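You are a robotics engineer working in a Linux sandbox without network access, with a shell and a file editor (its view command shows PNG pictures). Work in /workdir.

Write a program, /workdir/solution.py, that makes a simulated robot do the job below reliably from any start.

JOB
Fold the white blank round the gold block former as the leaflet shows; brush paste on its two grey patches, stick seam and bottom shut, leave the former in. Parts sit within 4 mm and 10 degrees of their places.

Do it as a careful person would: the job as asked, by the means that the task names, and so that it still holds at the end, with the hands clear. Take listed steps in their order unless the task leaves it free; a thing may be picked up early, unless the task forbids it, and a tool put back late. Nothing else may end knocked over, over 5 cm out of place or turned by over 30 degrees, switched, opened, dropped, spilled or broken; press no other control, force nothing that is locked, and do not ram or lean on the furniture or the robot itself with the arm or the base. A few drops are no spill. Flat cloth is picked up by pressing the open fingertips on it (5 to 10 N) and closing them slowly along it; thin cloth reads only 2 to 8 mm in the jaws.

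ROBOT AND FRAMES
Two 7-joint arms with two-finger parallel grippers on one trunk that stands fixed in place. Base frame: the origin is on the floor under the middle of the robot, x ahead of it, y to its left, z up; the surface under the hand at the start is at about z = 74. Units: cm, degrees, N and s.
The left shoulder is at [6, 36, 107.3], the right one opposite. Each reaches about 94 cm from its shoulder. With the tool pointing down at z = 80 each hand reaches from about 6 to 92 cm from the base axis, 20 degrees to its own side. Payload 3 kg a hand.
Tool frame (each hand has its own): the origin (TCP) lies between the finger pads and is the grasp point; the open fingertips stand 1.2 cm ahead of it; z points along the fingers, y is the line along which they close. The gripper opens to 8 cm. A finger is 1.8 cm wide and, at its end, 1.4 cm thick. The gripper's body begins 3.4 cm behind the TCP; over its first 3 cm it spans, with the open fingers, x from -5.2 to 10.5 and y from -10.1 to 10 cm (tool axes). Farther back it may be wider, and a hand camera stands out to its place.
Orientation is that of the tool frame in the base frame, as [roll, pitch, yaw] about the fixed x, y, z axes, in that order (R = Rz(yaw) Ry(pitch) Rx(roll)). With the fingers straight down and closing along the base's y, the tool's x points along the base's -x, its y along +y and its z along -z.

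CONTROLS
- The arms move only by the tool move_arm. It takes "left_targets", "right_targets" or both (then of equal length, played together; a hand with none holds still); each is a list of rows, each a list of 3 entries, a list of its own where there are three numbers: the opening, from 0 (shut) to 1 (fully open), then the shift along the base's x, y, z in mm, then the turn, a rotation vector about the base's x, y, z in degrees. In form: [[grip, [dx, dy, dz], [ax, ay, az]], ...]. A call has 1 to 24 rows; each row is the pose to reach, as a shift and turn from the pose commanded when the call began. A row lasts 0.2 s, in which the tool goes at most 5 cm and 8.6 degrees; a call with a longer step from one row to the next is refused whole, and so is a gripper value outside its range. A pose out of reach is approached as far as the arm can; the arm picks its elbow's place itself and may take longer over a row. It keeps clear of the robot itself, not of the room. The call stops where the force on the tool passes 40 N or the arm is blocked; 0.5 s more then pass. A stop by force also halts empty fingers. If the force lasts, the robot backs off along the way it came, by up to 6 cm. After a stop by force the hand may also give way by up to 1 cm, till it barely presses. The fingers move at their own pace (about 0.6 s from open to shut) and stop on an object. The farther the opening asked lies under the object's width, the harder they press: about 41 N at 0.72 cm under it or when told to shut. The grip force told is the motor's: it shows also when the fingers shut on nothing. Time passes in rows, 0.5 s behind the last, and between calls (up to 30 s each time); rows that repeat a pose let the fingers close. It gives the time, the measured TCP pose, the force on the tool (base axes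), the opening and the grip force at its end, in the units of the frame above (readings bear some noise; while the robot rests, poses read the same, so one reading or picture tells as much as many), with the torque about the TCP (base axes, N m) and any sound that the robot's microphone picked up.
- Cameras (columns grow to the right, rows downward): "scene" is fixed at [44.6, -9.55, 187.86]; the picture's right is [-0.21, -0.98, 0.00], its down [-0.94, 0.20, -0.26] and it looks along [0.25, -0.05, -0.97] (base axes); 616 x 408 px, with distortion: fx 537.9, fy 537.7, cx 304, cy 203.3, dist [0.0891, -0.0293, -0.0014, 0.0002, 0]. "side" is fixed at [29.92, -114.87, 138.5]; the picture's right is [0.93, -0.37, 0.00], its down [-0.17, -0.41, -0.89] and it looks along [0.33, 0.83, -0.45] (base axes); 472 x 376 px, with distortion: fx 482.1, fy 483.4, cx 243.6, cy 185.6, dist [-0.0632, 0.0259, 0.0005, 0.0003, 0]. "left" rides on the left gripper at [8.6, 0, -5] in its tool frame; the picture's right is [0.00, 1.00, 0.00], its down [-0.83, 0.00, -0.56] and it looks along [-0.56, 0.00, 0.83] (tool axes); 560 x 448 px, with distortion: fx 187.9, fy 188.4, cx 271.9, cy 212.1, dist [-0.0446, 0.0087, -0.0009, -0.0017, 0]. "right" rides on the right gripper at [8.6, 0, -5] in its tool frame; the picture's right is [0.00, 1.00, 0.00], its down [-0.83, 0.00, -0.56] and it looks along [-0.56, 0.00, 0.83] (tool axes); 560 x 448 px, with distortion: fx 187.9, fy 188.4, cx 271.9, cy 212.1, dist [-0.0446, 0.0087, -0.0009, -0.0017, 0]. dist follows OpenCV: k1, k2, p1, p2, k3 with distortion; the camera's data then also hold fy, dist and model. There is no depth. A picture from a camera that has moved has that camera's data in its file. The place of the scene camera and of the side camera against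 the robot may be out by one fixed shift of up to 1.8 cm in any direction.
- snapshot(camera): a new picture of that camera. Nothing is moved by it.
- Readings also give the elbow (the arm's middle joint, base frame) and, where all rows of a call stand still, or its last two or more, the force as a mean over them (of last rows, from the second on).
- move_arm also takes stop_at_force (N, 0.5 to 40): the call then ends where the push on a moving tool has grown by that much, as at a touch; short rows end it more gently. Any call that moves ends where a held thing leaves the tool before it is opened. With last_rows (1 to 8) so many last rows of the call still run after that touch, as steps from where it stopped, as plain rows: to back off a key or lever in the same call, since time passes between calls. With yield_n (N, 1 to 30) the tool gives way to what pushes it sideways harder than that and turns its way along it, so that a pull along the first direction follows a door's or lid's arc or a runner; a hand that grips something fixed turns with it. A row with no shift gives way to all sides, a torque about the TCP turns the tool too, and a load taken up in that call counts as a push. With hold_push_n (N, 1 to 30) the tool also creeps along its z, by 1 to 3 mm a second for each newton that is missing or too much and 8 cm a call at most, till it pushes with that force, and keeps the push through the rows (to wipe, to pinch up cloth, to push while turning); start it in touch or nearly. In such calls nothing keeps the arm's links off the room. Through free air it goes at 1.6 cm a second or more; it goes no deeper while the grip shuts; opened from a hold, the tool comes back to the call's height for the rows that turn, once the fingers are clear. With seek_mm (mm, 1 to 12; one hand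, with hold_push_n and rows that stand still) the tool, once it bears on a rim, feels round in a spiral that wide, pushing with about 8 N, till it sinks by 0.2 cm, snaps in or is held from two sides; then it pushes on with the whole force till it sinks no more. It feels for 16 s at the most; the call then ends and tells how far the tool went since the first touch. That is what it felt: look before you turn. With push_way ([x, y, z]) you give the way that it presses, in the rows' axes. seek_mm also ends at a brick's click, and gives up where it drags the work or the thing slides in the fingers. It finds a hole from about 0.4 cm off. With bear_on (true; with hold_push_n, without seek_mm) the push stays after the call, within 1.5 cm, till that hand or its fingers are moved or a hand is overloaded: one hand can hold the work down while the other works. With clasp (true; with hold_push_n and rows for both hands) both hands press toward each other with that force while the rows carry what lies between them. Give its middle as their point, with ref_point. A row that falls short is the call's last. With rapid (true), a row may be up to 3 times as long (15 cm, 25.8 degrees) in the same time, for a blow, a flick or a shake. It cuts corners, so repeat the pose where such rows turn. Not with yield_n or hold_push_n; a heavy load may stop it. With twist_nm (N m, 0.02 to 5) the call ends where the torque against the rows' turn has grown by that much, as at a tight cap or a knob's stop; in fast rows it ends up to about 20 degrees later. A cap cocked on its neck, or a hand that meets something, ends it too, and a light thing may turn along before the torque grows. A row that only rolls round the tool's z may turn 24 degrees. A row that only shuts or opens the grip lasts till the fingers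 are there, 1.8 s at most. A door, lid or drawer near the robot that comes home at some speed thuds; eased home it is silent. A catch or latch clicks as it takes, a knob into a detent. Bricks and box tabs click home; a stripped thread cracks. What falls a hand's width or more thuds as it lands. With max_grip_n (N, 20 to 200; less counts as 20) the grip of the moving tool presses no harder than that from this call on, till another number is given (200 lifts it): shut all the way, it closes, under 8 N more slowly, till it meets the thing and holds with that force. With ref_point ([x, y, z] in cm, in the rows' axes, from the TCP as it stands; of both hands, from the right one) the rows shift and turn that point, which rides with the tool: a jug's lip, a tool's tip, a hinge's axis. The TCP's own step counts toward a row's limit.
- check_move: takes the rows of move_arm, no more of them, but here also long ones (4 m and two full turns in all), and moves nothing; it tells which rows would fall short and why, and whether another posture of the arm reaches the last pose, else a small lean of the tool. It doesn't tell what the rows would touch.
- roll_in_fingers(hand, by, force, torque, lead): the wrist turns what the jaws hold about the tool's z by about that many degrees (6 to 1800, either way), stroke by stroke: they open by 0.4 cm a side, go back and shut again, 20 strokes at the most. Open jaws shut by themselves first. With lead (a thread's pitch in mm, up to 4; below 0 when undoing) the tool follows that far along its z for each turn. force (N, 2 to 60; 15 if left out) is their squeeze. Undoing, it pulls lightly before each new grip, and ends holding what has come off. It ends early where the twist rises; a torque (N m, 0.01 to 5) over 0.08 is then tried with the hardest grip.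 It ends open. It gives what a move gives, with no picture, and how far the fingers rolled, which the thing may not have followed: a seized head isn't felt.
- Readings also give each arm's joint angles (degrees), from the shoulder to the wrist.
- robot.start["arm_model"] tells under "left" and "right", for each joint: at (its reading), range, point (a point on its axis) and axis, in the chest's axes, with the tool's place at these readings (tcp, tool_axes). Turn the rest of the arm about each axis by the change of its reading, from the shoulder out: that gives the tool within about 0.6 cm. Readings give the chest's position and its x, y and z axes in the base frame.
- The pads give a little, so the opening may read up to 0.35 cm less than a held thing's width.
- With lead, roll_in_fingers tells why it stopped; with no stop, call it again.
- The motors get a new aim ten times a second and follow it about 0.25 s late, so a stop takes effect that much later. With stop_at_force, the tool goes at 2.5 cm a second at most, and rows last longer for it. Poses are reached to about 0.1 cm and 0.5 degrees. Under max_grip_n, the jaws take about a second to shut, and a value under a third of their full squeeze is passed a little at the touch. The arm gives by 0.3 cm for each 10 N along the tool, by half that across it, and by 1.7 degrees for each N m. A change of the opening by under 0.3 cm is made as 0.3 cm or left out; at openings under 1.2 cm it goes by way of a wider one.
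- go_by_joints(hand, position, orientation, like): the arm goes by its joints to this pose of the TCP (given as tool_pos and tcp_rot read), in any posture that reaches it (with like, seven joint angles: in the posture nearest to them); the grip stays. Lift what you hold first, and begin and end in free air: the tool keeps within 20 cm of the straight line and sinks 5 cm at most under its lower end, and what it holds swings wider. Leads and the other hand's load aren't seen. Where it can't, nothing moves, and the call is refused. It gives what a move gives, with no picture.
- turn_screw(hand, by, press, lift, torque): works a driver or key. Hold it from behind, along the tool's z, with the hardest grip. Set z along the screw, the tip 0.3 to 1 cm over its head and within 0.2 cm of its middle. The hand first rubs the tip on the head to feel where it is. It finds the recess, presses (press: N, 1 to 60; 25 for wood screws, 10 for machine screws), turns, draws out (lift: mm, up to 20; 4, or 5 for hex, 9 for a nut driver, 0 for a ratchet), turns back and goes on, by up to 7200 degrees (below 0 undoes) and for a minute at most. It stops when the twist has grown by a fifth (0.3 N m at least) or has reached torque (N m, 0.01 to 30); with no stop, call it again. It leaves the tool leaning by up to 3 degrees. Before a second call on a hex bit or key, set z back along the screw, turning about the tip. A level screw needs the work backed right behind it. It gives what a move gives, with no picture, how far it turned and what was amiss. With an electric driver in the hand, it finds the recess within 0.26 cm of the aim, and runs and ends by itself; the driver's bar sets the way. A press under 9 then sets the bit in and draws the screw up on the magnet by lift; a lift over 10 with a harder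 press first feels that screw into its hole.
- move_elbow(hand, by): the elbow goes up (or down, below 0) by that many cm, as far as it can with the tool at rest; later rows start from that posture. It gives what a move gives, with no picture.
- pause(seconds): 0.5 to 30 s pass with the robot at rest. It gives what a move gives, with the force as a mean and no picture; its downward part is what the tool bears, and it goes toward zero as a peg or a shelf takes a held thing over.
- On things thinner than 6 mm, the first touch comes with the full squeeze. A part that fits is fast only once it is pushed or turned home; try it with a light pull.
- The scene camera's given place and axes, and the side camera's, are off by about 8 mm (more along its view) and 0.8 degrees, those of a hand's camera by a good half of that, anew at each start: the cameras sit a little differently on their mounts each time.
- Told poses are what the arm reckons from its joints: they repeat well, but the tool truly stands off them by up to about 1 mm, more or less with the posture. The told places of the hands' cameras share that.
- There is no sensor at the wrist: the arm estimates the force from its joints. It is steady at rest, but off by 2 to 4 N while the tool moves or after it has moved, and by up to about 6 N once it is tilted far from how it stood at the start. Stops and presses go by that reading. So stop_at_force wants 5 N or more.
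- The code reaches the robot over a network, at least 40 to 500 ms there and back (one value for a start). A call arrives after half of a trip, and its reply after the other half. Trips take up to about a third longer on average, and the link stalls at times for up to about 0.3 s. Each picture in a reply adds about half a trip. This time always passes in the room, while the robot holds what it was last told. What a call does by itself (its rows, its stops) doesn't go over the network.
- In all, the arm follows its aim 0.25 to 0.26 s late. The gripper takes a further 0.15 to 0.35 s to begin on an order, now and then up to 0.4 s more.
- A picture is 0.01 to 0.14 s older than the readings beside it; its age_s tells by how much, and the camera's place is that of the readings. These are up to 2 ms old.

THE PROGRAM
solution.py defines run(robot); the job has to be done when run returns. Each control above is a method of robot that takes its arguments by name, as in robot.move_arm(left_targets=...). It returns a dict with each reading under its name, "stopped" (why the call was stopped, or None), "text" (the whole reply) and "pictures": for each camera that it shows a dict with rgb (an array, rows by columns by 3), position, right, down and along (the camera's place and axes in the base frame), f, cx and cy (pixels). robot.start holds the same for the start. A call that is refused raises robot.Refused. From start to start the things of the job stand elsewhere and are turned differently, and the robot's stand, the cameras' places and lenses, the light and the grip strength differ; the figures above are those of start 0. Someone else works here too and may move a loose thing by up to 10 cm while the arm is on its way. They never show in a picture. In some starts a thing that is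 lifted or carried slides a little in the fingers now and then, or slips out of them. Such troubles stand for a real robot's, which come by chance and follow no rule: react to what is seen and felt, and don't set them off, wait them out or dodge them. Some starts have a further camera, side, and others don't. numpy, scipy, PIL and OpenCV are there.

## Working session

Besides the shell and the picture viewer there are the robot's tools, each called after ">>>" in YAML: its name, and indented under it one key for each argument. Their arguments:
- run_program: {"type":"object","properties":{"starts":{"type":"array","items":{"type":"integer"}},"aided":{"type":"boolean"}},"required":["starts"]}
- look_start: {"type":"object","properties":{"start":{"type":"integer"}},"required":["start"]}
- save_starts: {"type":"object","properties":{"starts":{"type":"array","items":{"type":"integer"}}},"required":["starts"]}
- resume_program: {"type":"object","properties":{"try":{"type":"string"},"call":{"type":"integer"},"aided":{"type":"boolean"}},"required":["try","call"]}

Start 0 reads:
time: 0.0
left_tool_pos: [42.03, 57.55, 98.75]
left_tcp_rot: [-180.0, 0.0, 179.9]
left_wrist_force: [0.0, 0.0, 0.0]
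left_wrist_torque: [0.0, 0.0, 0.0]
left_width: 8.0
left_grip_force: 0.1
left_joint angles: [-28.2, -15.2, -2.7, 148.8, -1.0, 46.4, -30.2]
left_elbow: [5.48, 36.19, 140.02]
right_tool_pos: [45.21, -33.82, 105.9]
right_tcp_rot: [180.0, 0.1, -179.9]
right_wrist_force: [0.0, 0.0, 0.0]
right_wrist_torque: [0.0, 0.0, 0.0]
right_width: 8.0
right_grip_force: 0.0
right_joint angles: [1.0, -26.6, 2.1, 147.5, 1.1, 59.0, 2.2]
right_elbow: [-0.8, -35.8, 139.29]
chest position: [0.01, -0.0, 107.32]
chest axes: [[1.0, -0.0002, 0.0], [0.0002, 1.0, 0.0], [0.0, 0.0, 1.0]]
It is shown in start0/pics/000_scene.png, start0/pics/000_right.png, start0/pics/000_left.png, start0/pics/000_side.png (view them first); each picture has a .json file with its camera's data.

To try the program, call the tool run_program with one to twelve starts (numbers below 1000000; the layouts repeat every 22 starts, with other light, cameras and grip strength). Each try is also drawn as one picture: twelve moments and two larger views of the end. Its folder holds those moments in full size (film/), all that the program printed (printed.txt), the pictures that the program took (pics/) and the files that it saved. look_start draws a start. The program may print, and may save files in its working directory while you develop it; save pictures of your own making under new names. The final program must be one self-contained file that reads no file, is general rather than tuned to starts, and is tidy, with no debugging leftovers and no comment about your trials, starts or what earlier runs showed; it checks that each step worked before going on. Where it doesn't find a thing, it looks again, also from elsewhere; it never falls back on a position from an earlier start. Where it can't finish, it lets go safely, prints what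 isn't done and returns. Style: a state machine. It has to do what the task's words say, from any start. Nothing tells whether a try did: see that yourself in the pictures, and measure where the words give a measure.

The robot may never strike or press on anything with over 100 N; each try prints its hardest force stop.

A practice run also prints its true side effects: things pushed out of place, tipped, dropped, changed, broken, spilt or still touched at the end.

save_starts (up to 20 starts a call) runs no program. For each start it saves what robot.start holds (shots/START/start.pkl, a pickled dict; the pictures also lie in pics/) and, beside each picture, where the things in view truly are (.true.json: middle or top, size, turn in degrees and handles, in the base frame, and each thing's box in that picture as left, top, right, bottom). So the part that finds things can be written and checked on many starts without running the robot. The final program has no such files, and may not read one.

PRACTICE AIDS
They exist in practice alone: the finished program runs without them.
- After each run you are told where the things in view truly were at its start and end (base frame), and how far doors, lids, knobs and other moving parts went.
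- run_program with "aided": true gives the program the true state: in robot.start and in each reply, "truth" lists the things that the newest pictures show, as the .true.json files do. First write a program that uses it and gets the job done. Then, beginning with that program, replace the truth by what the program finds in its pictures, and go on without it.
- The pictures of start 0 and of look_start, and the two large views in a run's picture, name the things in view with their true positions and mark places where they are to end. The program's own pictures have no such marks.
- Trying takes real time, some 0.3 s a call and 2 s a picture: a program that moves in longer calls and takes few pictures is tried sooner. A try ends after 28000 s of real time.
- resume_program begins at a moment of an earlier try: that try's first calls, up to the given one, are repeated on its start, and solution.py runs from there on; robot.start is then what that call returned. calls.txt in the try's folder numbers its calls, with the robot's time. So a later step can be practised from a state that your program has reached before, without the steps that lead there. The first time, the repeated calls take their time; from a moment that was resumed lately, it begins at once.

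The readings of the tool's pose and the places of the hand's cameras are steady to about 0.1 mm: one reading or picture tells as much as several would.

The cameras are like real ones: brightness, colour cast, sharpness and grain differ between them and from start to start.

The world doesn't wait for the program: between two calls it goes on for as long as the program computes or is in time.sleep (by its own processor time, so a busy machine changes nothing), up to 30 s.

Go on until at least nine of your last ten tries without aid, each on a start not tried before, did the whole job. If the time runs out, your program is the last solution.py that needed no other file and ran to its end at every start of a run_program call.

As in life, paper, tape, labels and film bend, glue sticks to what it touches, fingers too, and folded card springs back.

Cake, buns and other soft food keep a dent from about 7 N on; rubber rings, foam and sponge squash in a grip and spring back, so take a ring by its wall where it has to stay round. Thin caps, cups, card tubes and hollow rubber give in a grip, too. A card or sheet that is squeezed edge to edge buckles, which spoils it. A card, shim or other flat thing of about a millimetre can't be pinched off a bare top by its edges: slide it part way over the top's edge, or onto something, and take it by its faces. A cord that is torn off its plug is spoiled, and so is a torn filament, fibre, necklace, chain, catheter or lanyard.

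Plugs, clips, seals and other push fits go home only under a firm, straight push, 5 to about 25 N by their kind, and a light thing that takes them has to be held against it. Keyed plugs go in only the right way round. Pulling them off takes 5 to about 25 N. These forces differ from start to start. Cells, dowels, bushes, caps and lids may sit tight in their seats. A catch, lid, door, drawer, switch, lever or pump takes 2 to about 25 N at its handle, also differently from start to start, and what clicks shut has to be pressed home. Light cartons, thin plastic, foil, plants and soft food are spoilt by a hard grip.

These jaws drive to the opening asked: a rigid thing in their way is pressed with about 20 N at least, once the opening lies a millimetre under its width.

```bash
cd /workdir; ls -laR . | head -50; cat start0/pics/*.json; nproc; free -g
```

```text
.:
total 16
drwxr-xr-x  4 agent agent 4096 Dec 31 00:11 .
drwxr-xr-x 22 root  root  4096 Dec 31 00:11 ..
drwxr-xr-x  2 agent agent 4096 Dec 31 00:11 pics
drwxr-xr-x  3 agent agent 4096 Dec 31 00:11 start0

./pics:
total 8
drwxr-xr-x 2 agent agent 4096 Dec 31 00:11 .
drwxr-xr-x 4 agent agent 4096 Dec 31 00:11 ..

./start0:
total 12
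drwxr-xr-x 3 agent agent 4096 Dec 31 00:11 .
drwxr-xr-x 4 agent agent 4096 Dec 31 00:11 ..
drwxr-xr-x 2 agent agent 4096 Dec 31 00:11 pics

./start0/pics:
total 1292
drwxr-xr-x 2 agent agent   4096 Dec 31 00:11 .
drwxr-xr-x 3 agent agent   4096 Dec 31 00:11 ..
-rw-r--r-- 1 agent agent    274 Jan  1  1970 000_left.json
-rw-r--r-- 1 agent agent 317660 Jan  1  1970 000_left.png
-rw-r--r-- 1 agent agent    273 Jan  1  1970 000_right.json
-rw-r--r-- 1 agent agent 303719 Jan  1  1970 000_right.png
-rw-r--r-- 1 agent agent    274 Jan  1  1970 000_scene.json
-rw-r--r-- 1 agent agent 386716 Jan  1  1970 000_scene.png
-rw-r--r-- 1 agent agent    274 Jan  1  1970 000_side.json
-rw-r--r-- 1 agent agent 280810 Jan  1  1970 000_side.png
{"position": [33.28, 57.54, 103.91], "right": [-0.0008, 1.0, -0.001], "down": [0.8268, 0.0013, 0.5625], "along": [0.5625, -0.0004, -0.8268], "f": 187.9, "cx": 271.9, "cy": 212.1, "fy": 188.4, "dist": [-0.0446, 0.0087, -0.0009, -0.0017, 0], "model": "radial", "age_s": 0.031}{"position": [36.49, -33.83, 110.91], "right": [-0.0031, 1.0, -0.0016], "down": [0.826, 0.0035, 0.5636], "along": [0.5636, 0.0004, -0.826], "f": 187.9, "cx": 271.9, "cy": 212.1, "fy": 188.4, "dist": [-0.0446, 0.0087, -0.0009, -0.0017, 0], "model": "radial", "age_s": 0.029}{"position": [44.6, -9.55, 187.86], "right": [-0.2117, -0.9773, 0.0], "down": [-0.9443, 0.2046, -0.2579], "along": [0.252, -0.0546, -0.9662], "f": 537.9, "cx": 304.0, "cy": 203.3, "fy": 537.7, "dist": [0.0891, -0.0293, -0.0014, 0.0002, 0], "model": "radial", "age_s": 0.069}{"position": [29.92, -114.87, 138.5], "right": [0.9277, -0.3734, 0.0], "down": [-0.1669, -0.4148, -0.8945], "along": [0.334, 0.8298, -0.4471], "f": 482.1, "cx": 243.6, "cy": 185.6, "fy": 483.4, "dist": [-0.0632, 0.0259, 0.0005, 0.0003, 0], "model":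 "radial", "age_s": 0.067}2
               total        used        free      shared  buff/cache   available
Mem:               3           0           3           0           0           3
Swap:              0           0           0
```

View /workdir/start0/pics/000_scene.png

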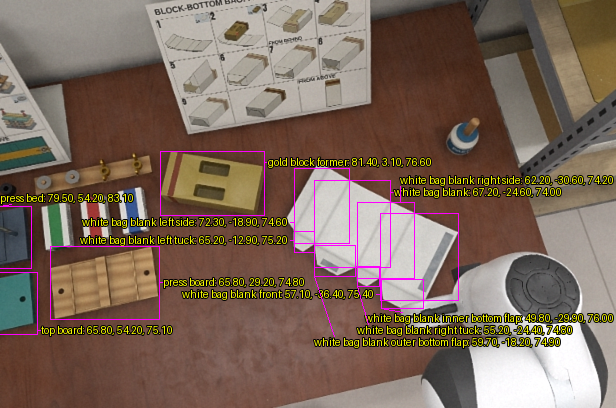

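View /workdir/start0/pics/000_right.png

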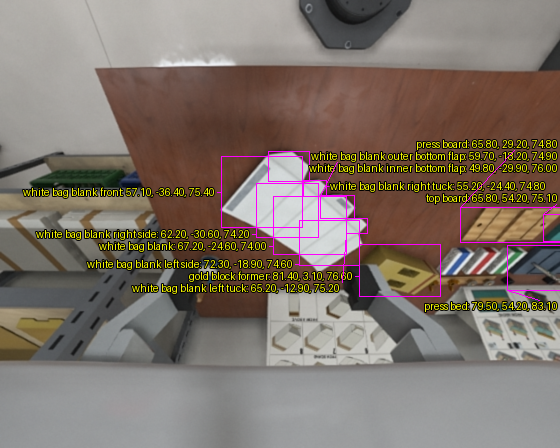

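View /workdir/start0/pics/000_left.png

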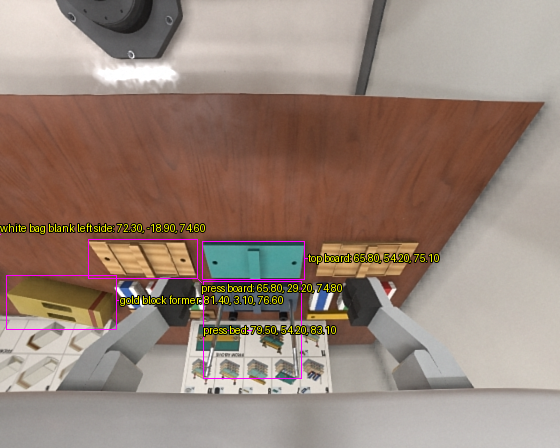

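View /workdir/start0/pics/000_side.png

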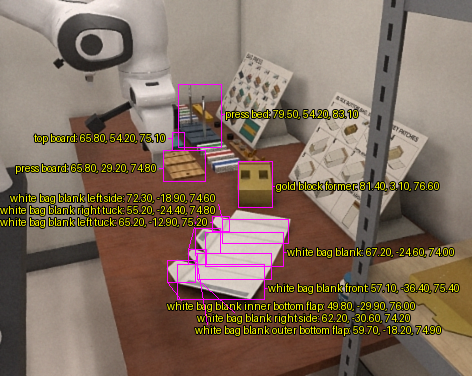

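>>> save_starts:
  starts: [0,1,2,3,4,5,6,7,8,9,10,11,12,13,14,15,16,17,18,19]

```text
shots/0: start.pkl, pics/000_scene.true.json, pics/000_right.true.json, pics/000_left.true.json, pics/000_side.true.json
shots/1: start.pkl, pics/000_scene.true.json, pics/000_right.true.json, pics/000_left.true.json, pics/000_side.true.json
shots/2: start.pkl, pics/000_scene.true.json, pics/000_right.true.json, pics/000_left.true.json, pics/000_side.true.json
shots/3: start.pkl, pics/000_scene.true.json, pics/000_right.true.json, pics/000_left.true.json, pics/000_side.true.json
shots/4: start.pkl, pics/000_scene.true.json, pics/000_right.true.json, pics/000_left.true.json, pics/000_side.true.json
shots/5: start.pkl, pics/000_scene.true.json, pics/000_right.true.json, pics/000_left.true.json, pics/000_side.true.json
shots/6: start.pkl, pics/000_scene.true.json, pics/000_right.true.json, pics/000_left.true.json, pics/000_side.true.json
shots/7: start.pkl, pics/000_scene.true.json, pics/000_right.true.json, pics/000_left.true.json, pics/000_side.true.json
shots/8: start.pkl, pics/000_scene.true.json, pics/000_right.true.json, pics/000_left.true.json, pics/000_side.true.json
shots/9: start.pkl, pics/000_scene.true.json, pics/000_right.true.json, pics/000_left.true.json, pics/000_side.true.json
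shots/10: start.pkl, pics/000_scene.true.json, pics/000_right.true.json, pics/000_left.true.json, pics/000_side.true.json
shots/11: start.pkl, pics/000_scene.true.json, pics/000_right.true.json, pics/000_left.true.json, pics/000_side.true.json
shots/12: start.pkl, pics/000_scene.true.json, pics/000_right.true.json, pics/000_left.true.json, pics/000_side.true.json
shots/13: start.pkl, pics/000_scene.true.json, pics/000_right.true.json, pics/000_left.true.json, pics/000_side.true.json
shots/14: start.pkl, pics/000_scene.true.json, pics/000_right.true.json, pics/000_left.true.json, pics/000_side.true.json
shots/15: start.pkl, pics/000_scene.true.json, pics/000_right.true.json, pics/000_left.true.json, pics/000_side.true.json
shots/16: start.pkl, pics/000_scene.true.json, pics/000_right.true.json, pics/000_left.true.json, pics/000_side.true.json
shots/17: start.pkl, pics/000_scene.true.json, pics/000_right.true.json, pics/000_left.true.json, pics/000_side.true.json
shots/18: start.pkl, pics/000_scene.true.json, pics/000_right.true.json, pics/000_left.true.json, pics/000_side.true.json
shots/19: start.pkl, pics/000_scene.true.json, pics/000_right.true.json, pics/000_left.true.json, pics/000_side.true.json
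```

```bash
cd /workdir; ls -R shots | head -40; cat shots/0/pics/*scene*.true.json; python3 -V; python3 -c "import cv2, scipy, numpy; print(cv2.__version__, scipy.__version__, numpy.__version__)"; pip list 2>/dev/null
```

```text
shots:
0
1
10
11
12
13
14
15
16
17
18
19
2
3
4
5
6
7
8
9

shots/0:
pics
start.pkl

shots/0/pics:
000_left.json
000_left.png
000_left.true.json
000_right.json
000_right.png
000_right.true.json
000_scene.json
000_scene.png
000_scene.true.json
000_side.json
000_side.png
000_side.true.json

{"time_s": 0.0, "things": [{"name": "white bag blank", "centre": [67.2, -24.6, 74.0], "size": [10.0, 16.3, 0.1], "yaw": -131.0, "tilt": 0, "foot_top_z": [74.0, 74.1], "box": [314, 180, 390, 267]}, {"name": "gold block former", "centre": [81.4, 3.1, 76.6], "size": [9.8, 20.0, 5.3], "yaw": -22.0, "tilt": 0, "foot_top_z": [74.0, 79.3], "box": [160, 151, 264, 215]}, {"name": "white bag blank inner bottom flap", "centre": [49.8, -29.9, 76.0], "handles": [[49.4, -28.4, 76.4]], "moves": "turns", "axis": [0.64, 0.74, -0.2], "pivot": [51.0, -31.1, 75.4], "now": 21.5, "shut_open": [90.0, 0.0], "box": [381, 279, 423, 308]}, {"name": "white bag blank front", "centre": [57.1, -36.4, 75.4], "moves": "turns", "axis": [-0.76, 0.65, 0.0], "pivot": [60.3, -32.7, 74.4], "now": 8.1, "shut_open": [90.0, 0.0], "box": [380, 213, 458, 300]}, {"name": "top board", "centre": [65.8, 54.2, 75.1], "size": [21.0, 10.6, 2.3], "yaw": -90.0, "tilt": 0, "foot_top_z": [74.0, 76.3], "box": [-10, 272, 37, 334]}, {"name": "white bag blank right tuck", "centre": [55.2, -24.4, 74.8], "handles": [[54.7, -23.4, 75.3]], "moves": "turns", "axis": [0.65, 0.75, -0.06], "pivot": [56.2, -25.3, 74.2], "now": 24.0, "shut_open": [90.0, 0.0], "box": [357, 266, 379, 286]}, {"name": "white bag blank right side",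 "centre": [62.2, -30.6, 74.2], "moves": "turns", "axis": [-0.76, 0.65, 0.0], "pivot": [64.0, -28.5, 74.0], "now": 3.6, "shut_open": [90.0, 0.0], "box": [357, 202, 414, 278]}, {"name": "white bag blank outer bottom flap", "centre": [59.7, -18.2, 74.9], "handles": [[59.2, -16.7, 75.5]], "moves": "turns", "axis": [0.65, 0.76, 0.0], "pivot": [61.0, -19.3, 74.0], "now": 25.5, "shut_open": [90.0, 0.0], "box": [314, 245, 355, 276]}, {"name": "white bag blank left tuck", "centre": [65.2, -12.9, 75.2], "handles": [[64.6, -12.0, 75.7]], "moves": "turns", "axis": [0.64, 0.74, 0.19], "pivot": [66.3, -13.7, 74.6], "now": 24.0, "shut_open": [90.0, 0.0], "box": [294, 231, 314, 252]}, {"name": "white bag blank left side", "centre": [72.3, -18.9, 74.6], "moves": "turns", "axis": [0.76, -0.65, 0.0], "pivot": [70.6, -20.9, 74.0], "now": 11.0, "shut_open": [90.0, 0.0], "box": [294, 168, 349, 243]}, {"name": "press bed", "centre": [79.5, 54.2, 83.1], "size": [21.5, 11.5, 18.2], "yaw": -90.0, "tilt": 0, "foot_top_z": [74.0, 92.2], "box": [-9, 206, 31, 268]}, {"name": "press board", "centre": [65.8, 29.2, 74.8], "size": [21.0, 10.6, 1.7], "yaw": -90.0, "tilt": 0, "foot_top_z": [74.0, 75.7], "box": [50, 246, 159, 319]}]}Python 3.13.15
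4.12.0 1.16.1 2.3.5
```

```bash
cd /workdir; python3 -c "
import cv2, numpy as np, pickle
ims=[cv2.imread(f'shots/{i}/pics/000_scene.png') for i in range(20)]
print([im.shape for im in ims])
def pad(im,h=420,w=620):
    s=min(h/im.shape[0],w/im.shape[1]); im=cv2.resize(im,None,fx=s,fy=s)
    o=np.zeros((h,w,3),np.uint8); o[:im.shape[0],:im.shape[1]]=im[:h,:w]; return o
for k in range(0,20,9):
    L=[pad(im) for im in ims[k:k+9]]
    for j,l in enumerate(L): cv2.putText(l,str(k+j),(5,30),0,1,(0,255,255),2)
    while len(L)<9: L.append(np.zeros_like(L[0]))
    cv2.imwrite(f'pics/m{k}.png',np.vstack([np.hstack(L[r*3:r*3+3]) for r in range(3)]))
s=pickle.load(open('shots/0/start.pkl','rb'))
for k,v in s.items():
    if k!='pictures': print(k,v)
"
```

```text
[(408, 616, 3), (408, 616, 3), (408, 616, 3), (408, 616, 3), (408, 616, 3), (408, 616, 3), (408, 616, 3), (408, 616, 3), (408, 616, 3), (408, 616, 3), (408, 616, 3), (408, 616, 3), (408, 616, 3), (408, 616, 3), (408, 616, 3), (408, 616, 3), (408, 616, 3), (408, 616, 3), (408, 616, 3), (408, 616, 3)]
stopped None
text time: 0.0
left_tool_pos: [42.03, 57.55, 98.75]
left_tcp_rot: [-180.0, 0.0, 179.9]
left_wrist_force: [0.0, 0.0, 0.0]
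left_wrist_torque: [0.0, 0.0, 0.0]
left_width: 8.0
left_grip_force: 0.1
left_joint angles: [-28.2, -15.2, -2.7, 148.8, -1.0, 46.4, -30.2]
left_elbow: [5.48, 36.19, 140.02]
right_tool_pos: [45.21, -33.82, 105.9]
right_tcp_rot: [180.0, 0.1, -179.9]
right_wrist_force: [0.0, 0.0, 0.0]
right_wrist_torque: [0.0, 0.0, 0.0]
right_width: 8.0
right_grip_force: 0.0
right_joint angles: [1.0, -26.6, 2.1, 147.5, 1.1, 59.0, 2.2]
right_elbow: [-0.8, -35.8, 139.29]
chest position: [0.01, -0.0, 107.32]
chest axes: [[1.0, -0.0002, 0.0], [0.0002, 1.0, 0.0], [0.0, 0.0, 1.0]]
time 0.0
left_tool_pos [42.03, 57.55, 98.75]
left_tcp_rot [-180.0, 0.0, 179.9]
left_wrist_force [0.0, 0.0, 0.0]
left_wrist_torque [0.0, 0.0, 0.0]
left_width 8.0
left_grip_force 0.1
left_joint angles [-28.2, -15.2, -2.7, 148.8, -1.0, 46.4, -30.2]
left_elbow [5.48, 36.19, 140.02]
right_tool_pos [45.21, -33.82, 105.9]
right_tcp_rot [180.0, 0.1, -179.9]
right_wrist_force [0.0, 0.0, 0.0]
right_wrist_torque [0.0, 0.0, 0.0]
right_width 8.0
right_grip_force 0.0
right_joint angles [1.0, -26.6, 2.1, 147.5, 1.1, 59.0, 2.2]
right_elbow [-0.8, -35.8, 139.29]
chest position [0.01, -0.0, 107.32]
chest axes [[1.0, -0.0002, 0.0], [0.0002, 1.0, 0.0], [0.0, 0.0, 1.0]]
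arm_model {'left': {'at': [-28.19, -15.2, -2.71, 148.8, -1.0, 46.37, -30.15], 'range': [[-164.0, 164.0], [-99.0, 99.0], [-164.0, 164.0], [6.0, 174.0], [-164.0, 164.0], [-33.0, 179.0], [-209.0, 119.0]], 'point': [[6.0, 36.0, 0.0], [6.0, 36.0, 0.0], [-1.3, 32.09, 30.49], [5.52, 36.19, 32.66], [34.42, 53.12, 12.14], [34.42, 53.12, 12.14], [42.03, 57.54, 1.44]], 'axis': [[0.0, 0.0, -1.0], [-0.4724, 0.8814, 0.0], [0.2311, 0.1239, -0.965], [-0.5121, 0.8589, -0.0124], [-0.6262, -0.3634, 0.6898], [-0.5017, 0.865, 0.0002], [-0.0001, -0.0003, 1.0]], 'slides': [False, False, False, False, False, False, False], 'tcp': [42.03, 57.54, -8.56], 'tool_axes': [[-1.0, 0.0007, -0.0001], [0.0007, 1.0, 0.0003], [0.0001, 0.0003, -1.0]]}, 'right': {'at': [1.02, -26.56, 2.08, 147.5, 1.06, 58.96, 2.23], 'range': [[-164.0, 164.0], [-99.0, 99.0], [-164.0, 164.0], [6.0, 174.0], [-164.0, 164.0], [-33.0, 179.0], [-209.0, 119.0]], 'point': [[6.0, -36.0, 0.0], [6.0, -36.0, 0.0], [-8.13, -36.25, 28.27], [-0.76, -35.82, 31.95], [36.38, -34.16, 19.27], [36.38, -34.16, 19.27], [45.19, -33.8, 8.59]], 'axis': [[0.0, 0.0, 1.0], [-0.0178, 0.9998, 0.0], [-0.447, -0.008, 0.8945], [-0.0502, 0.9986, -0.0162], [0.8569, 0.0347, -0.5144], [-0.0407, 0.9992, -0.0003], [0.0016, -0.0003, -1.0]], 'slides': [False, False, False, False, False, False, False], 'tcp': [45.2, -33.81, -1.41], 'tool_axes': [[-1.0, -0.0018, -0.0016], [-0.0018, 1.0, -0.0003], [0.0016, -0.0003, -1.0]]}}
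```

View /workdir/pics/m0.png

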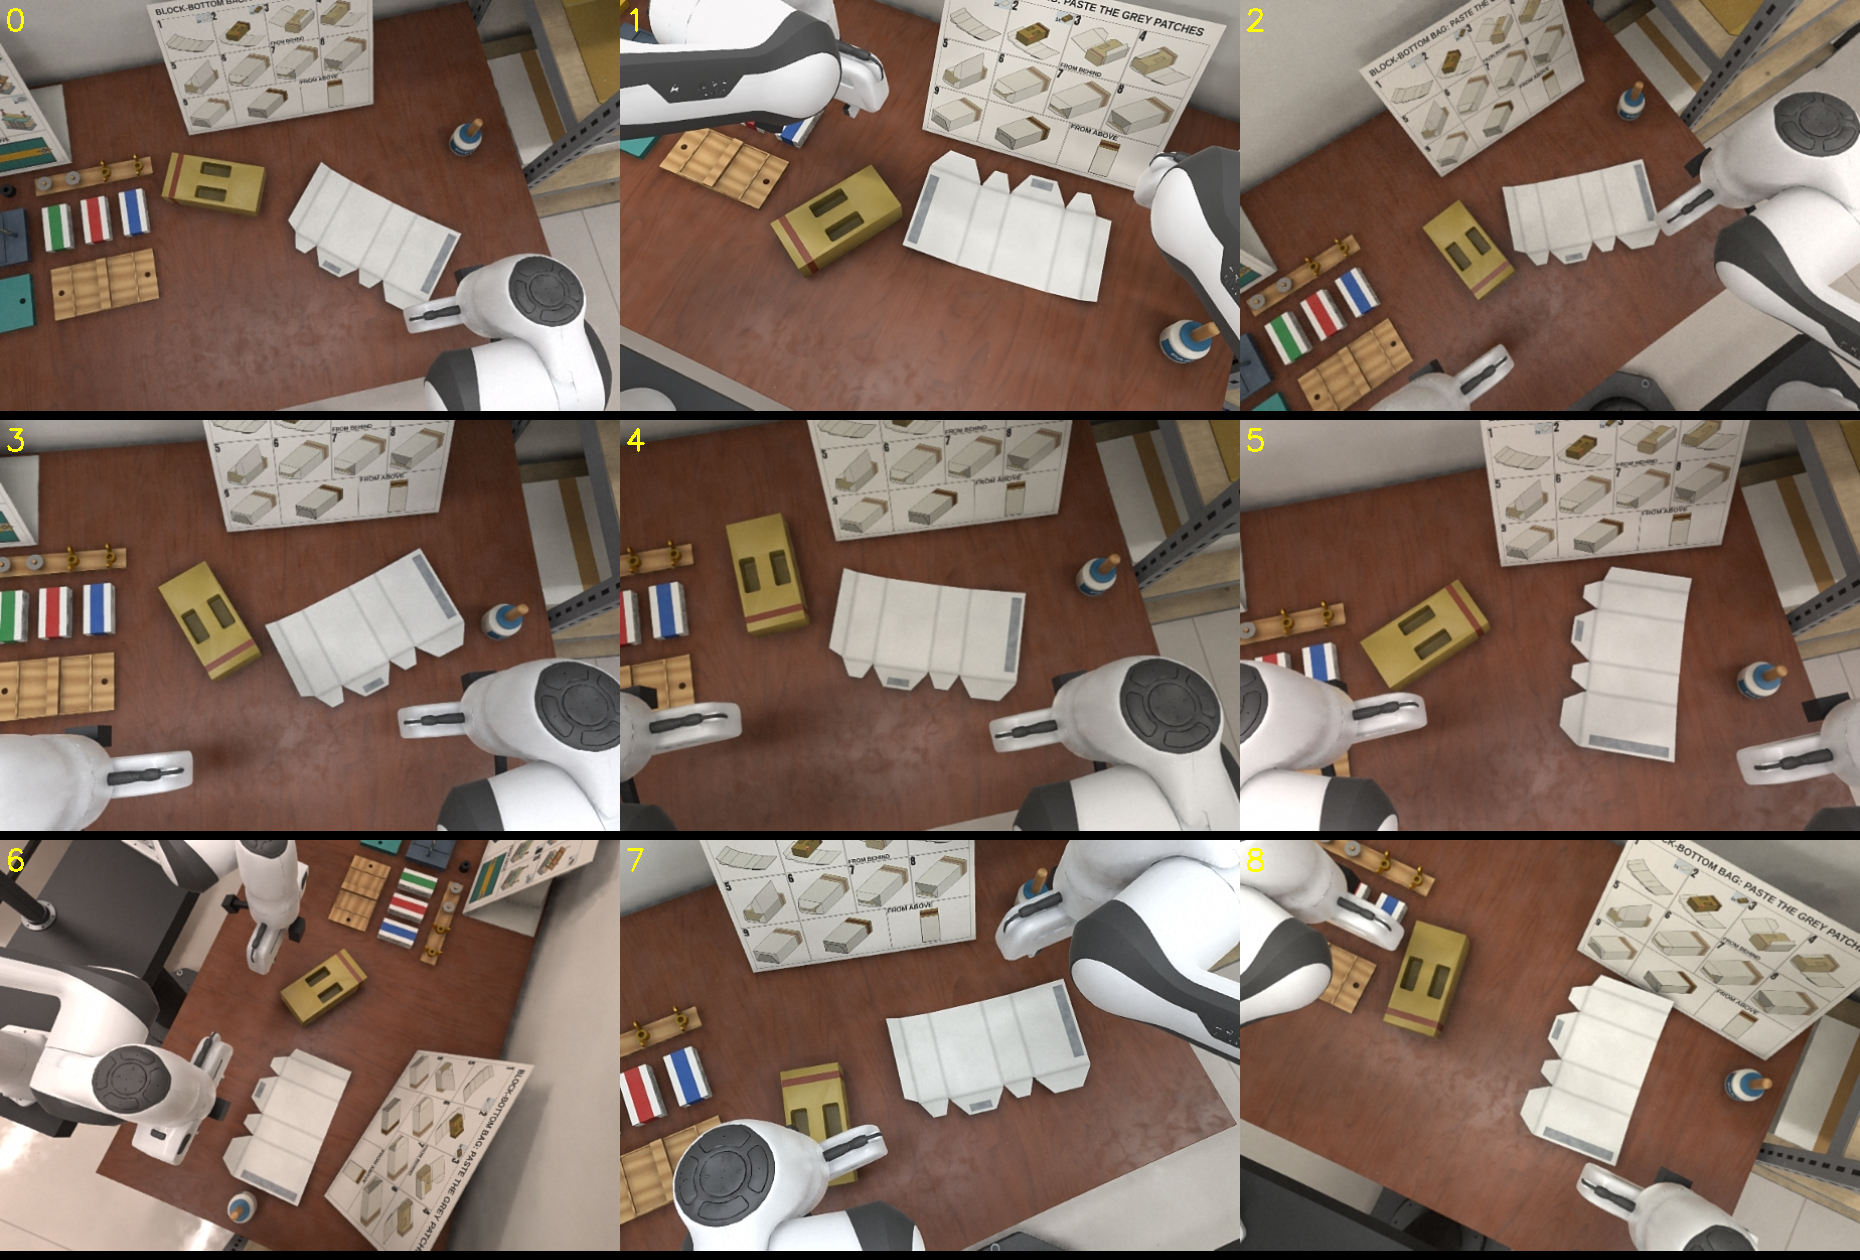

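View /workdir/pics/m9.png

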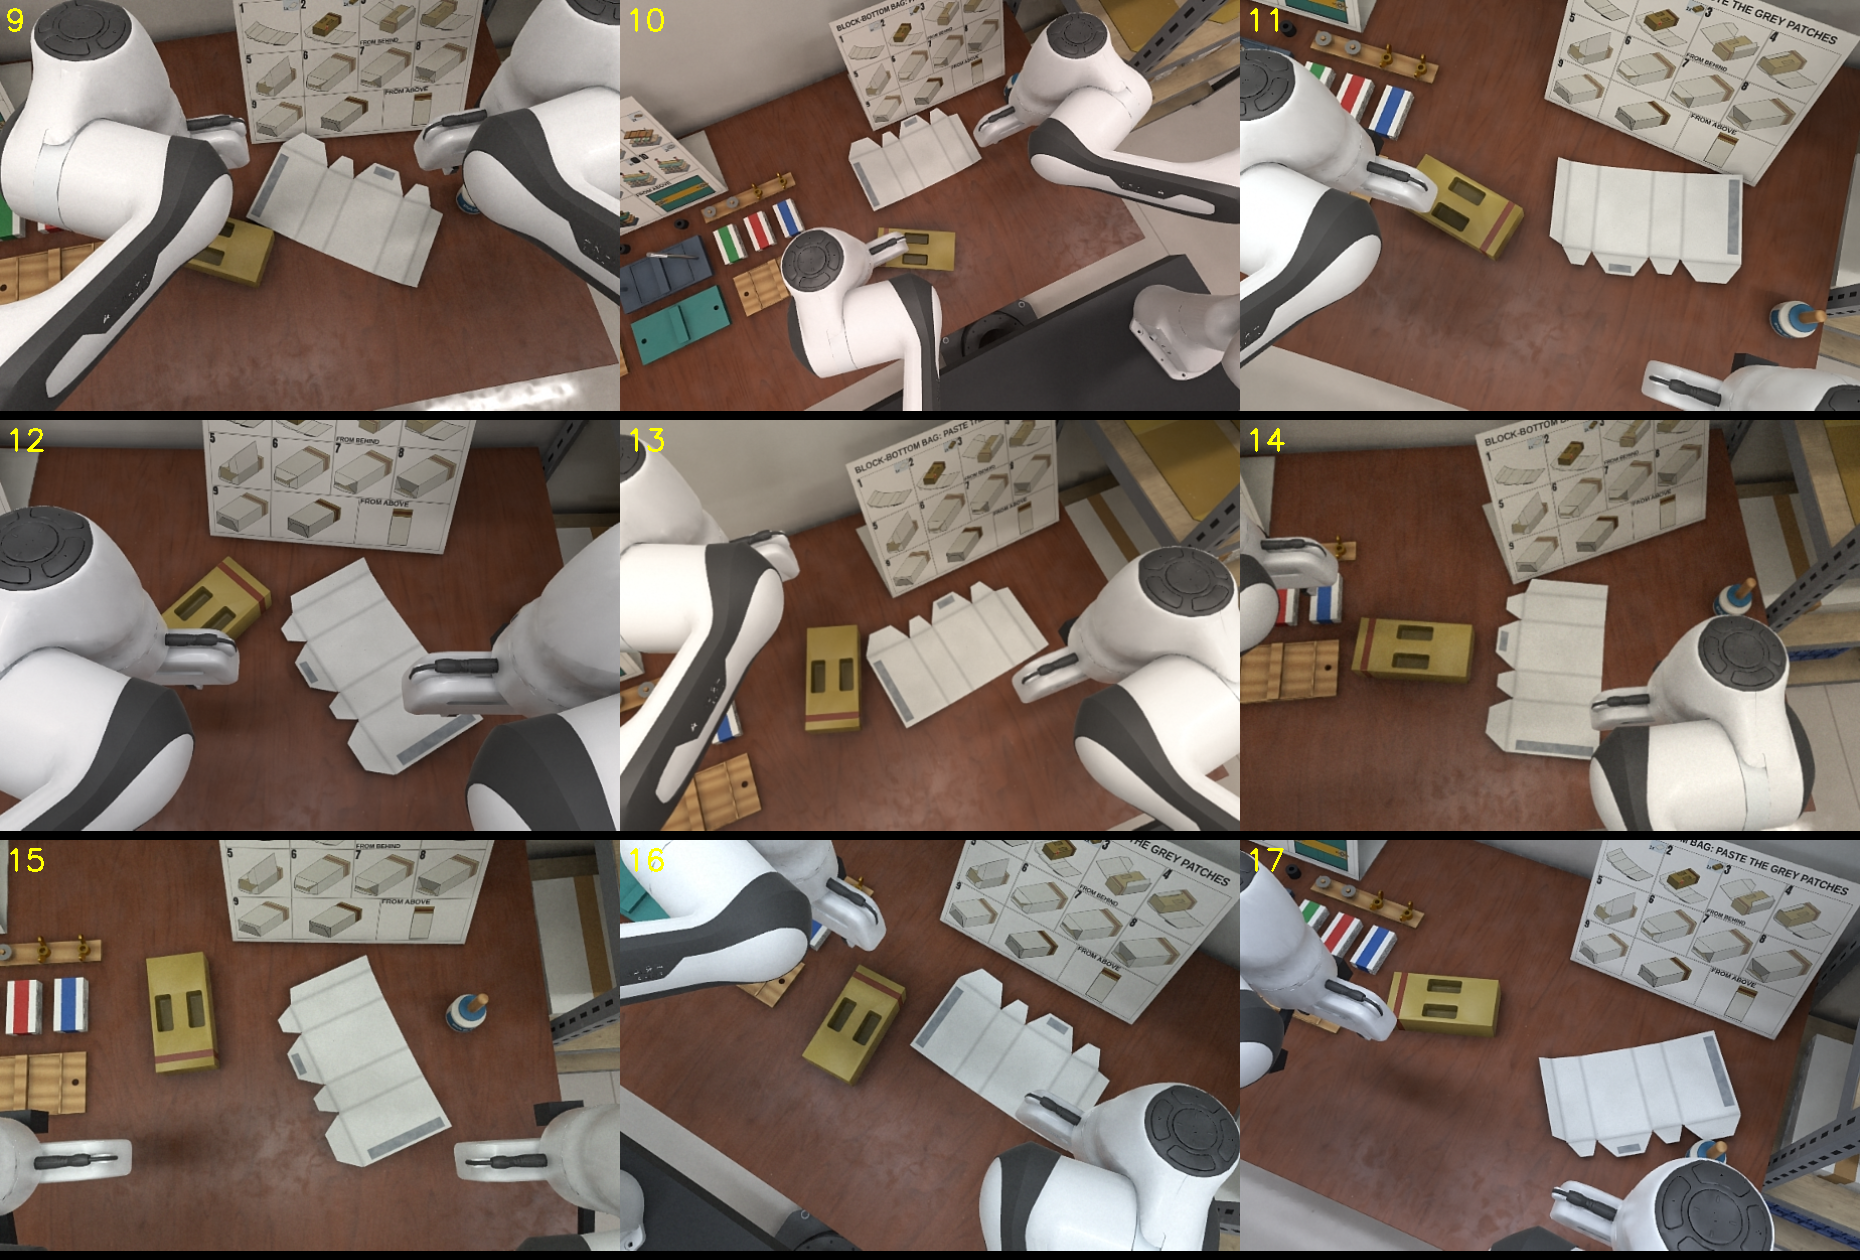

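>>> save_starts:
  starts: [20,21,22,23,24,25,26,27,28,29,30,31,32,33,34,35,36,37,38,39]

```text
shots/20: start.pkl, pics/000_scene.true.json, pics/000_right.true.json, pics/000_left.true.json, pics/000_side.true.json
shots/21: start.pkl, pics/000_scene.true.json, pics/000_right.true.json, pics/000_left.true.json, pics/000_side.true.json
shots/22: start.pkl, pics/000_scene.true.json, pics/000_right.true.json, pics/000_left.true.json, pics/000_side.true.json
shots/23: start.pkl, pics/000_scene.true.json, pics/000_right.true.json, pics/000_left.true.json, pics/000_side.true.json
shots/24: start.pkl, pics/000_scene.true.json, pics/000_right.true.json, pics/000_left.true.json, pics/000_side.true.json
shots/25: start.pkl, pics/000_scene.true.json, pics/000_right.true.json, pics/000_left.true.json, pics/000_side.true.json
shots/26: start.pkl, pics/000_scene.true.json, pics/000_right.true.json, pics/000_left.true.json, pics/000_side.true.json
shots/27: start.pkl, pics/000_scene.true.json, pics/000_right.true.json, pics/000_left.true.json, pics/000_side.true.json
shots/28: start.pkl, pics/000_scene.true.json, pics/000_right.true.json, pics/000_left.true.json, pics/000_side.true.json
shots/29: start.pkl, pics/000_scene.true.json, pics/000_right.true.json, pics/000_left.true.json, pics/000_side.true.json
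shots/30: start.pkl, pics/000_scene.true.json, pics/000_right.true.json, pics/000_left.true.json, pics/000_side.true.json
shots/31: start.pkl, pics/000_scene.true.json, pics/000_right.true.json, pics/000_left.true.json, pics/000_side.true.json
shots/32: start.pkl, pics/000_scene.true.json, pics/000_right.true.json, pics/000_left.true.json, pics/000_side.true.json
shots/33: start.pkl, pics/000_scene.true.json, pics/000_right.true.json, pics/000_left.true.json, pics/000_side.true.json
shots/34: start.pkl, pics/000_scene.true.json, pics/000_right.true.json, pics/000_left.true.json, pics/000_side.true.json
shots/35: start.pkl, pics/000_scene.true.json, pics/000_right.true.json, pics/000_left.true.json, pics/000_side.true.json
shots/36: start.pkl, pics/000_scene.true.json, pics/000_right.true.json, pics/000_left.true.json, pics/000_side.true.json
shots/37: start.pkl, pics/000_scene.true.json, pics/000_right.true.json, pics/000_left.true.json, pics/000_side.true.json
shots/38: start.pkl, pics/000_scene.true.json, pics/000_right.true.json, pics/000_left.true.json, pics/000_side.true.json
shots/39: start.pkl, pics/000_scene.true.json, pics/000_right.true.json, pics/000_left.true.json, pics/000_side.true.json
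```

```bash
cd /workdir; python3 -c "
import json,glob,pickle
names=set()
for i in range(40):
    T={}
    for f in glob.glob(f'shots/{i}/pics/*.true.json'):
        for t in json.load(open(f))['things']: T[t['name']]=t
    names|=set(T)
    s=pickle.load(open(f'shots/{i}/start.pkl','rb'))
    b=T.get('white bag blank'); f=T.get('gold block former')
    print(i,b and (b['centre'],b['size'],b['yaw']),f and (f['centre'],f['size'],f['yaw']),[round(T[k]['now']) for k in sorted(T) if 'now' in T[k] and 'blank' in k], 'side' in s['pictures'], T.get('press board',{}).get('centre'),T.get('press board',{}).get('yaw'))
print(names)
"
```

```text
0 ([67.2, -24.6, 74.0], [10.0, 16.3, 0.1], -131.0) ([81.4, 3.1, 76.6], [9.8, 20.0, 5.3], -22.0) [8, 22, 11, 24, 26, 4, 24] True [65.8, 29.2, 74.8] -90.0
1 ([60.0, -7.2, 74.0], [10.0, 16.3, 0.1], 97.0) ([48.8, 24.0, 76.6], [9.8, 20.0, 5.3], 59.0) [8, 22, 11, 24, 26, 4, 22] True [50.8, 49.2, 74.8] -90.0
2 ([68.5, -21.2, 74.0], [10.0, 16.3, 0.1], -113.0) ([73.0, 1.2, 76.6], [9.8, 20.0, 5.3], 95.0) [8, 22, 11, 24, 26, 4, 24, 22] True [65.8, 34.2, 74.8] -90.0
3 ([75.5, -9.7, 74.0], [10.0, 16.3, 0.1], -68.0) ([79.8, 15.1, 76.6], [9.8, 20.0, 5.3], 117.0) [8, 22, 11, 24, 26, 4, 24, 22] True [70.8, 44.2, 74.8] -90.0
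4 ([74.0, -14.8, 74.0], [10.0, 16.3, 0.1], -110.0) ([87.0, 7.8, 76.6], [9.8, 20.0, 5.3], 93.0) [8, 22, 11, 24, 26, 4, 24, 22] True [70.8, 34.2, 74.8] -90.0
5 ([72.8, -30.0, 74.0], [10.0, 16.3, 0.1], 158.0) ([81.5, 6.8, 76.6], [9.8, 20.0, 5.3], -157.0) [8, 22, 4, 24] True [65.8, 34.2, 74.8] -90.0
6 ([67.8, -21.5, 74.0], [10.0, 16.3, 0.1], -91.0) ([62.0, 8.7, 76.6], [9.8, 20.0, 5.3], -32.0) [8, 22, 11, 24, 26, 4, 24, 22] True [60.8, 39.2, 74.8] -90.0
7 ([64.8, -5.6, 74.0], [10.0, 16.3, 0.1], -100.0) ([61.9, 23.2, 76.6], [9.8, 20.0, 5.3], -103.0) [8, 22, 11, 24, 26, 4, 24, 22] True [65.8, 49.2, 74.8] -90.0
8 ([65.6, -19.4, 74.0], [10.0, 16.3, 0.1], -175.0) ([62.4, 17.7, 76.6], [9.8, 20.0, 5.3], 99.0) [8, 22, 4, 24] True [55.8, 39.2, 74.8] -90.0
9 ([55.8, -16.5, 74.0], [10.0, 16.3, 0.1], 56.0) ([56.3, 11.4, 76.6], [9.8, 20.0, 5.3], -27.0) [8, 22, 11, 24, 26, 4, 24, 22] True [55.8, 39.2, 74.8] -90.0
10 ([69.9, -0.2, 74.0], [10.0, 16.3, 0.1], 91.0) ([47.1, 14.0, 76.6], [9.8, 20.0, 5.3], -29.0) [8, 22, 11, 24, 26, 4, 24, 22] True [55.8, 49.2, 74.8] -90.0
11 ([74.3, -5.7, 74.0], [10.0, 16.3, 0.1], -79.0) ([65.6, 22.0, 76.6], [9.8, 20.0, 5.3], 167.0) [8, 22, 11, 24, 26, 4, 24, 22] True [65.8, 49.2, 74.8] -90.0
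12 ([68.1, -11.8, 74.0], [10.0, 16.3, 0.1], -150.0) ([71.4, 14.0, 76.6], [9.8, 20.0, 5.3], -133.0) [8, 22, 11, 24, 26, 4, 24, 22] True [60.8, 44.2, 74.8] -90.0
13 ([59.6, -24.4, 74.0], [10.0, 16.3, 0.1], 98.0) ([62.9, 4.1, 76.6], [9.8, 20.0, 5.3], 72.0) [8, 22, 11, 24, 26, 4, 22] True None None
14 ([61.2, -22.4, 74.0], [10.0, 16.3, 0.1], 170.0) ([62.0, 4.2, 76.6], [9.8, 20.0, 5.3], -9.0) [8, 22, 11, 4, 24] True [60.8, 29.2, 74.8] -90.0
15 ([70.3, -13.5, 74.0], [10.0, 16.3, 0.1], -159.0) ([76.3, 16.2, 76.6], [9.8, 20.0, 5.3], 94.0) [8, 22, 26, 4, 24] True [65.8, 44.2, 74.8] -90.0
16 ([65.1, -13.5, 74.0], [10.0, 16.3, 0.1], 87.0) ([55.8, 17.5, 76.6], [9.8, 20.0, 5.3], -86.0) [8, 22, 11, 24, 26, 4, 24, 22] True [55.8, 44.2, 74.8] -90.0
17 ([70.1, -24.3, 74.0], [10.0, 16.3, 0.1], -58.0) ([73.2, 11.8, 76.6], [9.8, 20.0, 5.3], 18.0) [22, 11, 24, 26, 4, 24, 22] True [65.8, 39.2, 74.8] -90.0
18 ([71.5, -18.6, 74.0], [10.0, 16.3, 0.1], -166.0) ([58.6, 8.2, 76.6], [9.8, 20.0, 5.3], 96.0) [8, 22, 24, 26, 4, 24] True [65.8, 39.2, 74.8] -90.0
19 ([52.2, -21.0, 74.0], [10.0, 16.3, 0.1], -125.0) ([70.9, 2.9, 76.6], [9.8, 20.0, 5.3], -83.0) [8, 22, 11, 24, 26, 4, 24, 22] True [50.8, 34.2, 74.8] -90.0
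20 ([77.3, -33.8, 74.0], [10.0, 16.3, 0.1], -92.0) ([69.0, -4.8, 76.6], [9.8, 20.0, 5.3], 46.0) [8, 22, 24, 26, 4, 24] True [65.8, 29.2, 74.8] -90.0
21 ([78.9, -11.8, 74.0], [10.0, 16.3, 0.1], -90.0) ([60.7, 4.5, 76.6], [9.8, 20.0, 5.3], 103.0) [8, 22, 11, 24, 26, 4, 24, 22] True [65.8, 44.2, 74.8] -90.0
22 ([67.2, -24.6, 74.0], [10.0, 16.3, 0.1], -131.0) ([81.4, 3.1, 76.6], [9.8, 20.0, 5.3], -22.0) [8, 22, 11, 24, 26, 4, 24, 22] True [65.8, 29.2, 74.8] -90.0
23 ([60.0, -7.2, 74.0], [10.0, 16.3, 0.1], 97.0) ([48.8, 24.0, 76.6], [9.8, 20.0, 5.3], 59.0) [8, 22, 11, 24, 4, 24, 22] True [50.8, 49.2, 74.8] -90.0
24 ([68.5, -21.2, 74.0], [10.0, 16.3, 0.1], -113.0) ([73.0, 1.2, 76.6], [9.8, 20.0, 5.3], 95.0) [8, 22, 11, 24, 26, 4, 24, 22] True [65.8, 34.2, 74.8] -90.0
25 ([75.5, -9.7, 74.0], [10.0, 16.3, 0.1], -68.0) ([79.8, 15.1, 76.6], [9.8, 20.0, 5.3], 117.0) [8, 22, 11, 24, 26, 4, 24, 22] True [70.8, 44.2, 74.8] -90.0
26 ([74.0, -14.8, 74.0], [10.0, 16.3, 0.1], -110.0) ([87.0, 7.8, 76.6], [9.8, 20.0, 5.3], 93.0) [8, 22, 24, 26, 4, 24, 22] True [70.8, 34.2, 74.8] -90.0
27 ([72.8, -30.0, 74.0], [10.0, 16.3, 0.1], 158.0) ([81.5, 6.8, 76.6], [9.8, 20.0, 5.3], -157.0) [8, 22, 11, 24, 26, 4, 24, 22] True [65.8, 34.2, 74.8] -90.0
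28 ([67.8, -21.5, 74.0], [10.0, 16.3, 0.1], -91.0) ([62.0, 8.7, 76.6], [9.8, 20.0, 5.3], -32.0) [8, 22, 11, 24, 26, 4, 24, 22] True [60.8, 39.2, 74.8] -90.0
29 ([64.8, -5.6, 74.0], [10.0, 16.3, 0.1], -100.0) ([61.9, 23.2, 76.6], [9.8, 20.0, 5.3], -103.0) [8, 22, 11, 24, 26, 4, 24, 22] True [65.8, 49.2, 74.8] -90.0
30 ([65.6, -19.4, 74.0], [10.0, 16.3, 0.1], -175.0) ([62.4, 17.7, 76.6], [9.8, 20.0, 5.3], 99.0) [8, 22, 26, 4, 24] True [55.8, 39.2, 74.8] -90.0
31 ([55.8, -16.5, 74.0], [10.0, 16.3, 0.1], 56.0) ([56.3, 11.4, 76.6], [9.8, 20.0, 5.3], -27.0) [8, 11, 24, 26, 4, 24, 22] True None None
32 ([69.9, -0.3, 74.0], [10.0, 16.3, 0.1], 91.0) ([47.1, 14.0, 76.6], [9.8, 20.0, 5.3], -29.0) [8, 22, 11, 24, 26, 4, 22] True [55.8, 49.2, 74.8] -90.0
33 ([74.3, -5.7, 74.0], [10.0, 16.3, 0.1], -79.0) ([65.6, 22.1, 76.6], [9.8, 20.0, 5.3], 167.0) [8, 22, 11, 24, 26, 4, 24, 22] True [65.8, 49.2, 74.8] -90.0
34 ([68.1, -11.8, 74.0], [10.0, 16.3, 0.1], -150.0) ([71.4, 14.0, 76.6], [9.8, 20.0, 5.3], -133.0) [8, 22, 11, 24, 26, 4, 24, 22] True [60.8, 44.2, 74.8] -90.0
35 ([59.6, -24.4, 74.0], [10.0, 16.3, 0.1], 98.0) ([62.9, 4.1, 76.6], [9.8, 20.0, 5.3], 72.0) [8, 22, 11, 24, 26, 4, 24, 22] True None None
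36 ([61.2, -22.4, 74.0], [10.0, 16.3, 0.1], 170.0) ([62.0, 4.2, 76.6], [9.8, 20.0, 5.3], -9.0) [8, 22, 11, 26, 4, 24] True [60.8, 29.2, 74.8] -90.0
37 ([70.3, -13.5, 74.0], [10.0, 16.3, 0.1], -159.0) ([76.3, 16.2, 76.6], [9.8, 20.0, 5.3], 94.0) [8, 22, 24, 26, 4, 24] True [65.8, 44.2, 74.8] -90.0
38 ([65.1, -13.5, 74.0], [10.0, 16.3, 0.1], 87.0) ([55.8, 17.5, 76.6], [9.8, 20.0, 5.3], -86.0) [8, 22, 11, 24, 26, 4, 24, 22] True [55.8, 44.2, 74.8] -90.0
39 ([70.1, -24.3, 74.0], [10.0, 16.3, 0.1], -58.0) ([73.2, 11.7, 76.6], [9.8, 20.0, 5.3], 18.0) [22, 11, 24, 26, 4, 24, 22] True [65.8, 39.2, 74.8] -90.0
{'washer', 'white bag blank seam flap', 'red banded bundle', 'wing nut', 'white bag blank front', 'white bag blank outer bottom flap', 'white bag blank right tuck', 'parts rail', 'medium former', 'press board', 'white bag blank inner bottom flap', 'green banded bundle', 'blue banded bundle', 'white bag blank left tuck', 'white bag blank right side', 'paste pot', 'top board', 'leaflet', 'white bag blank', 'paste pot brush', 'white bag blank left side', 'gold block former', 'press bed'}
```

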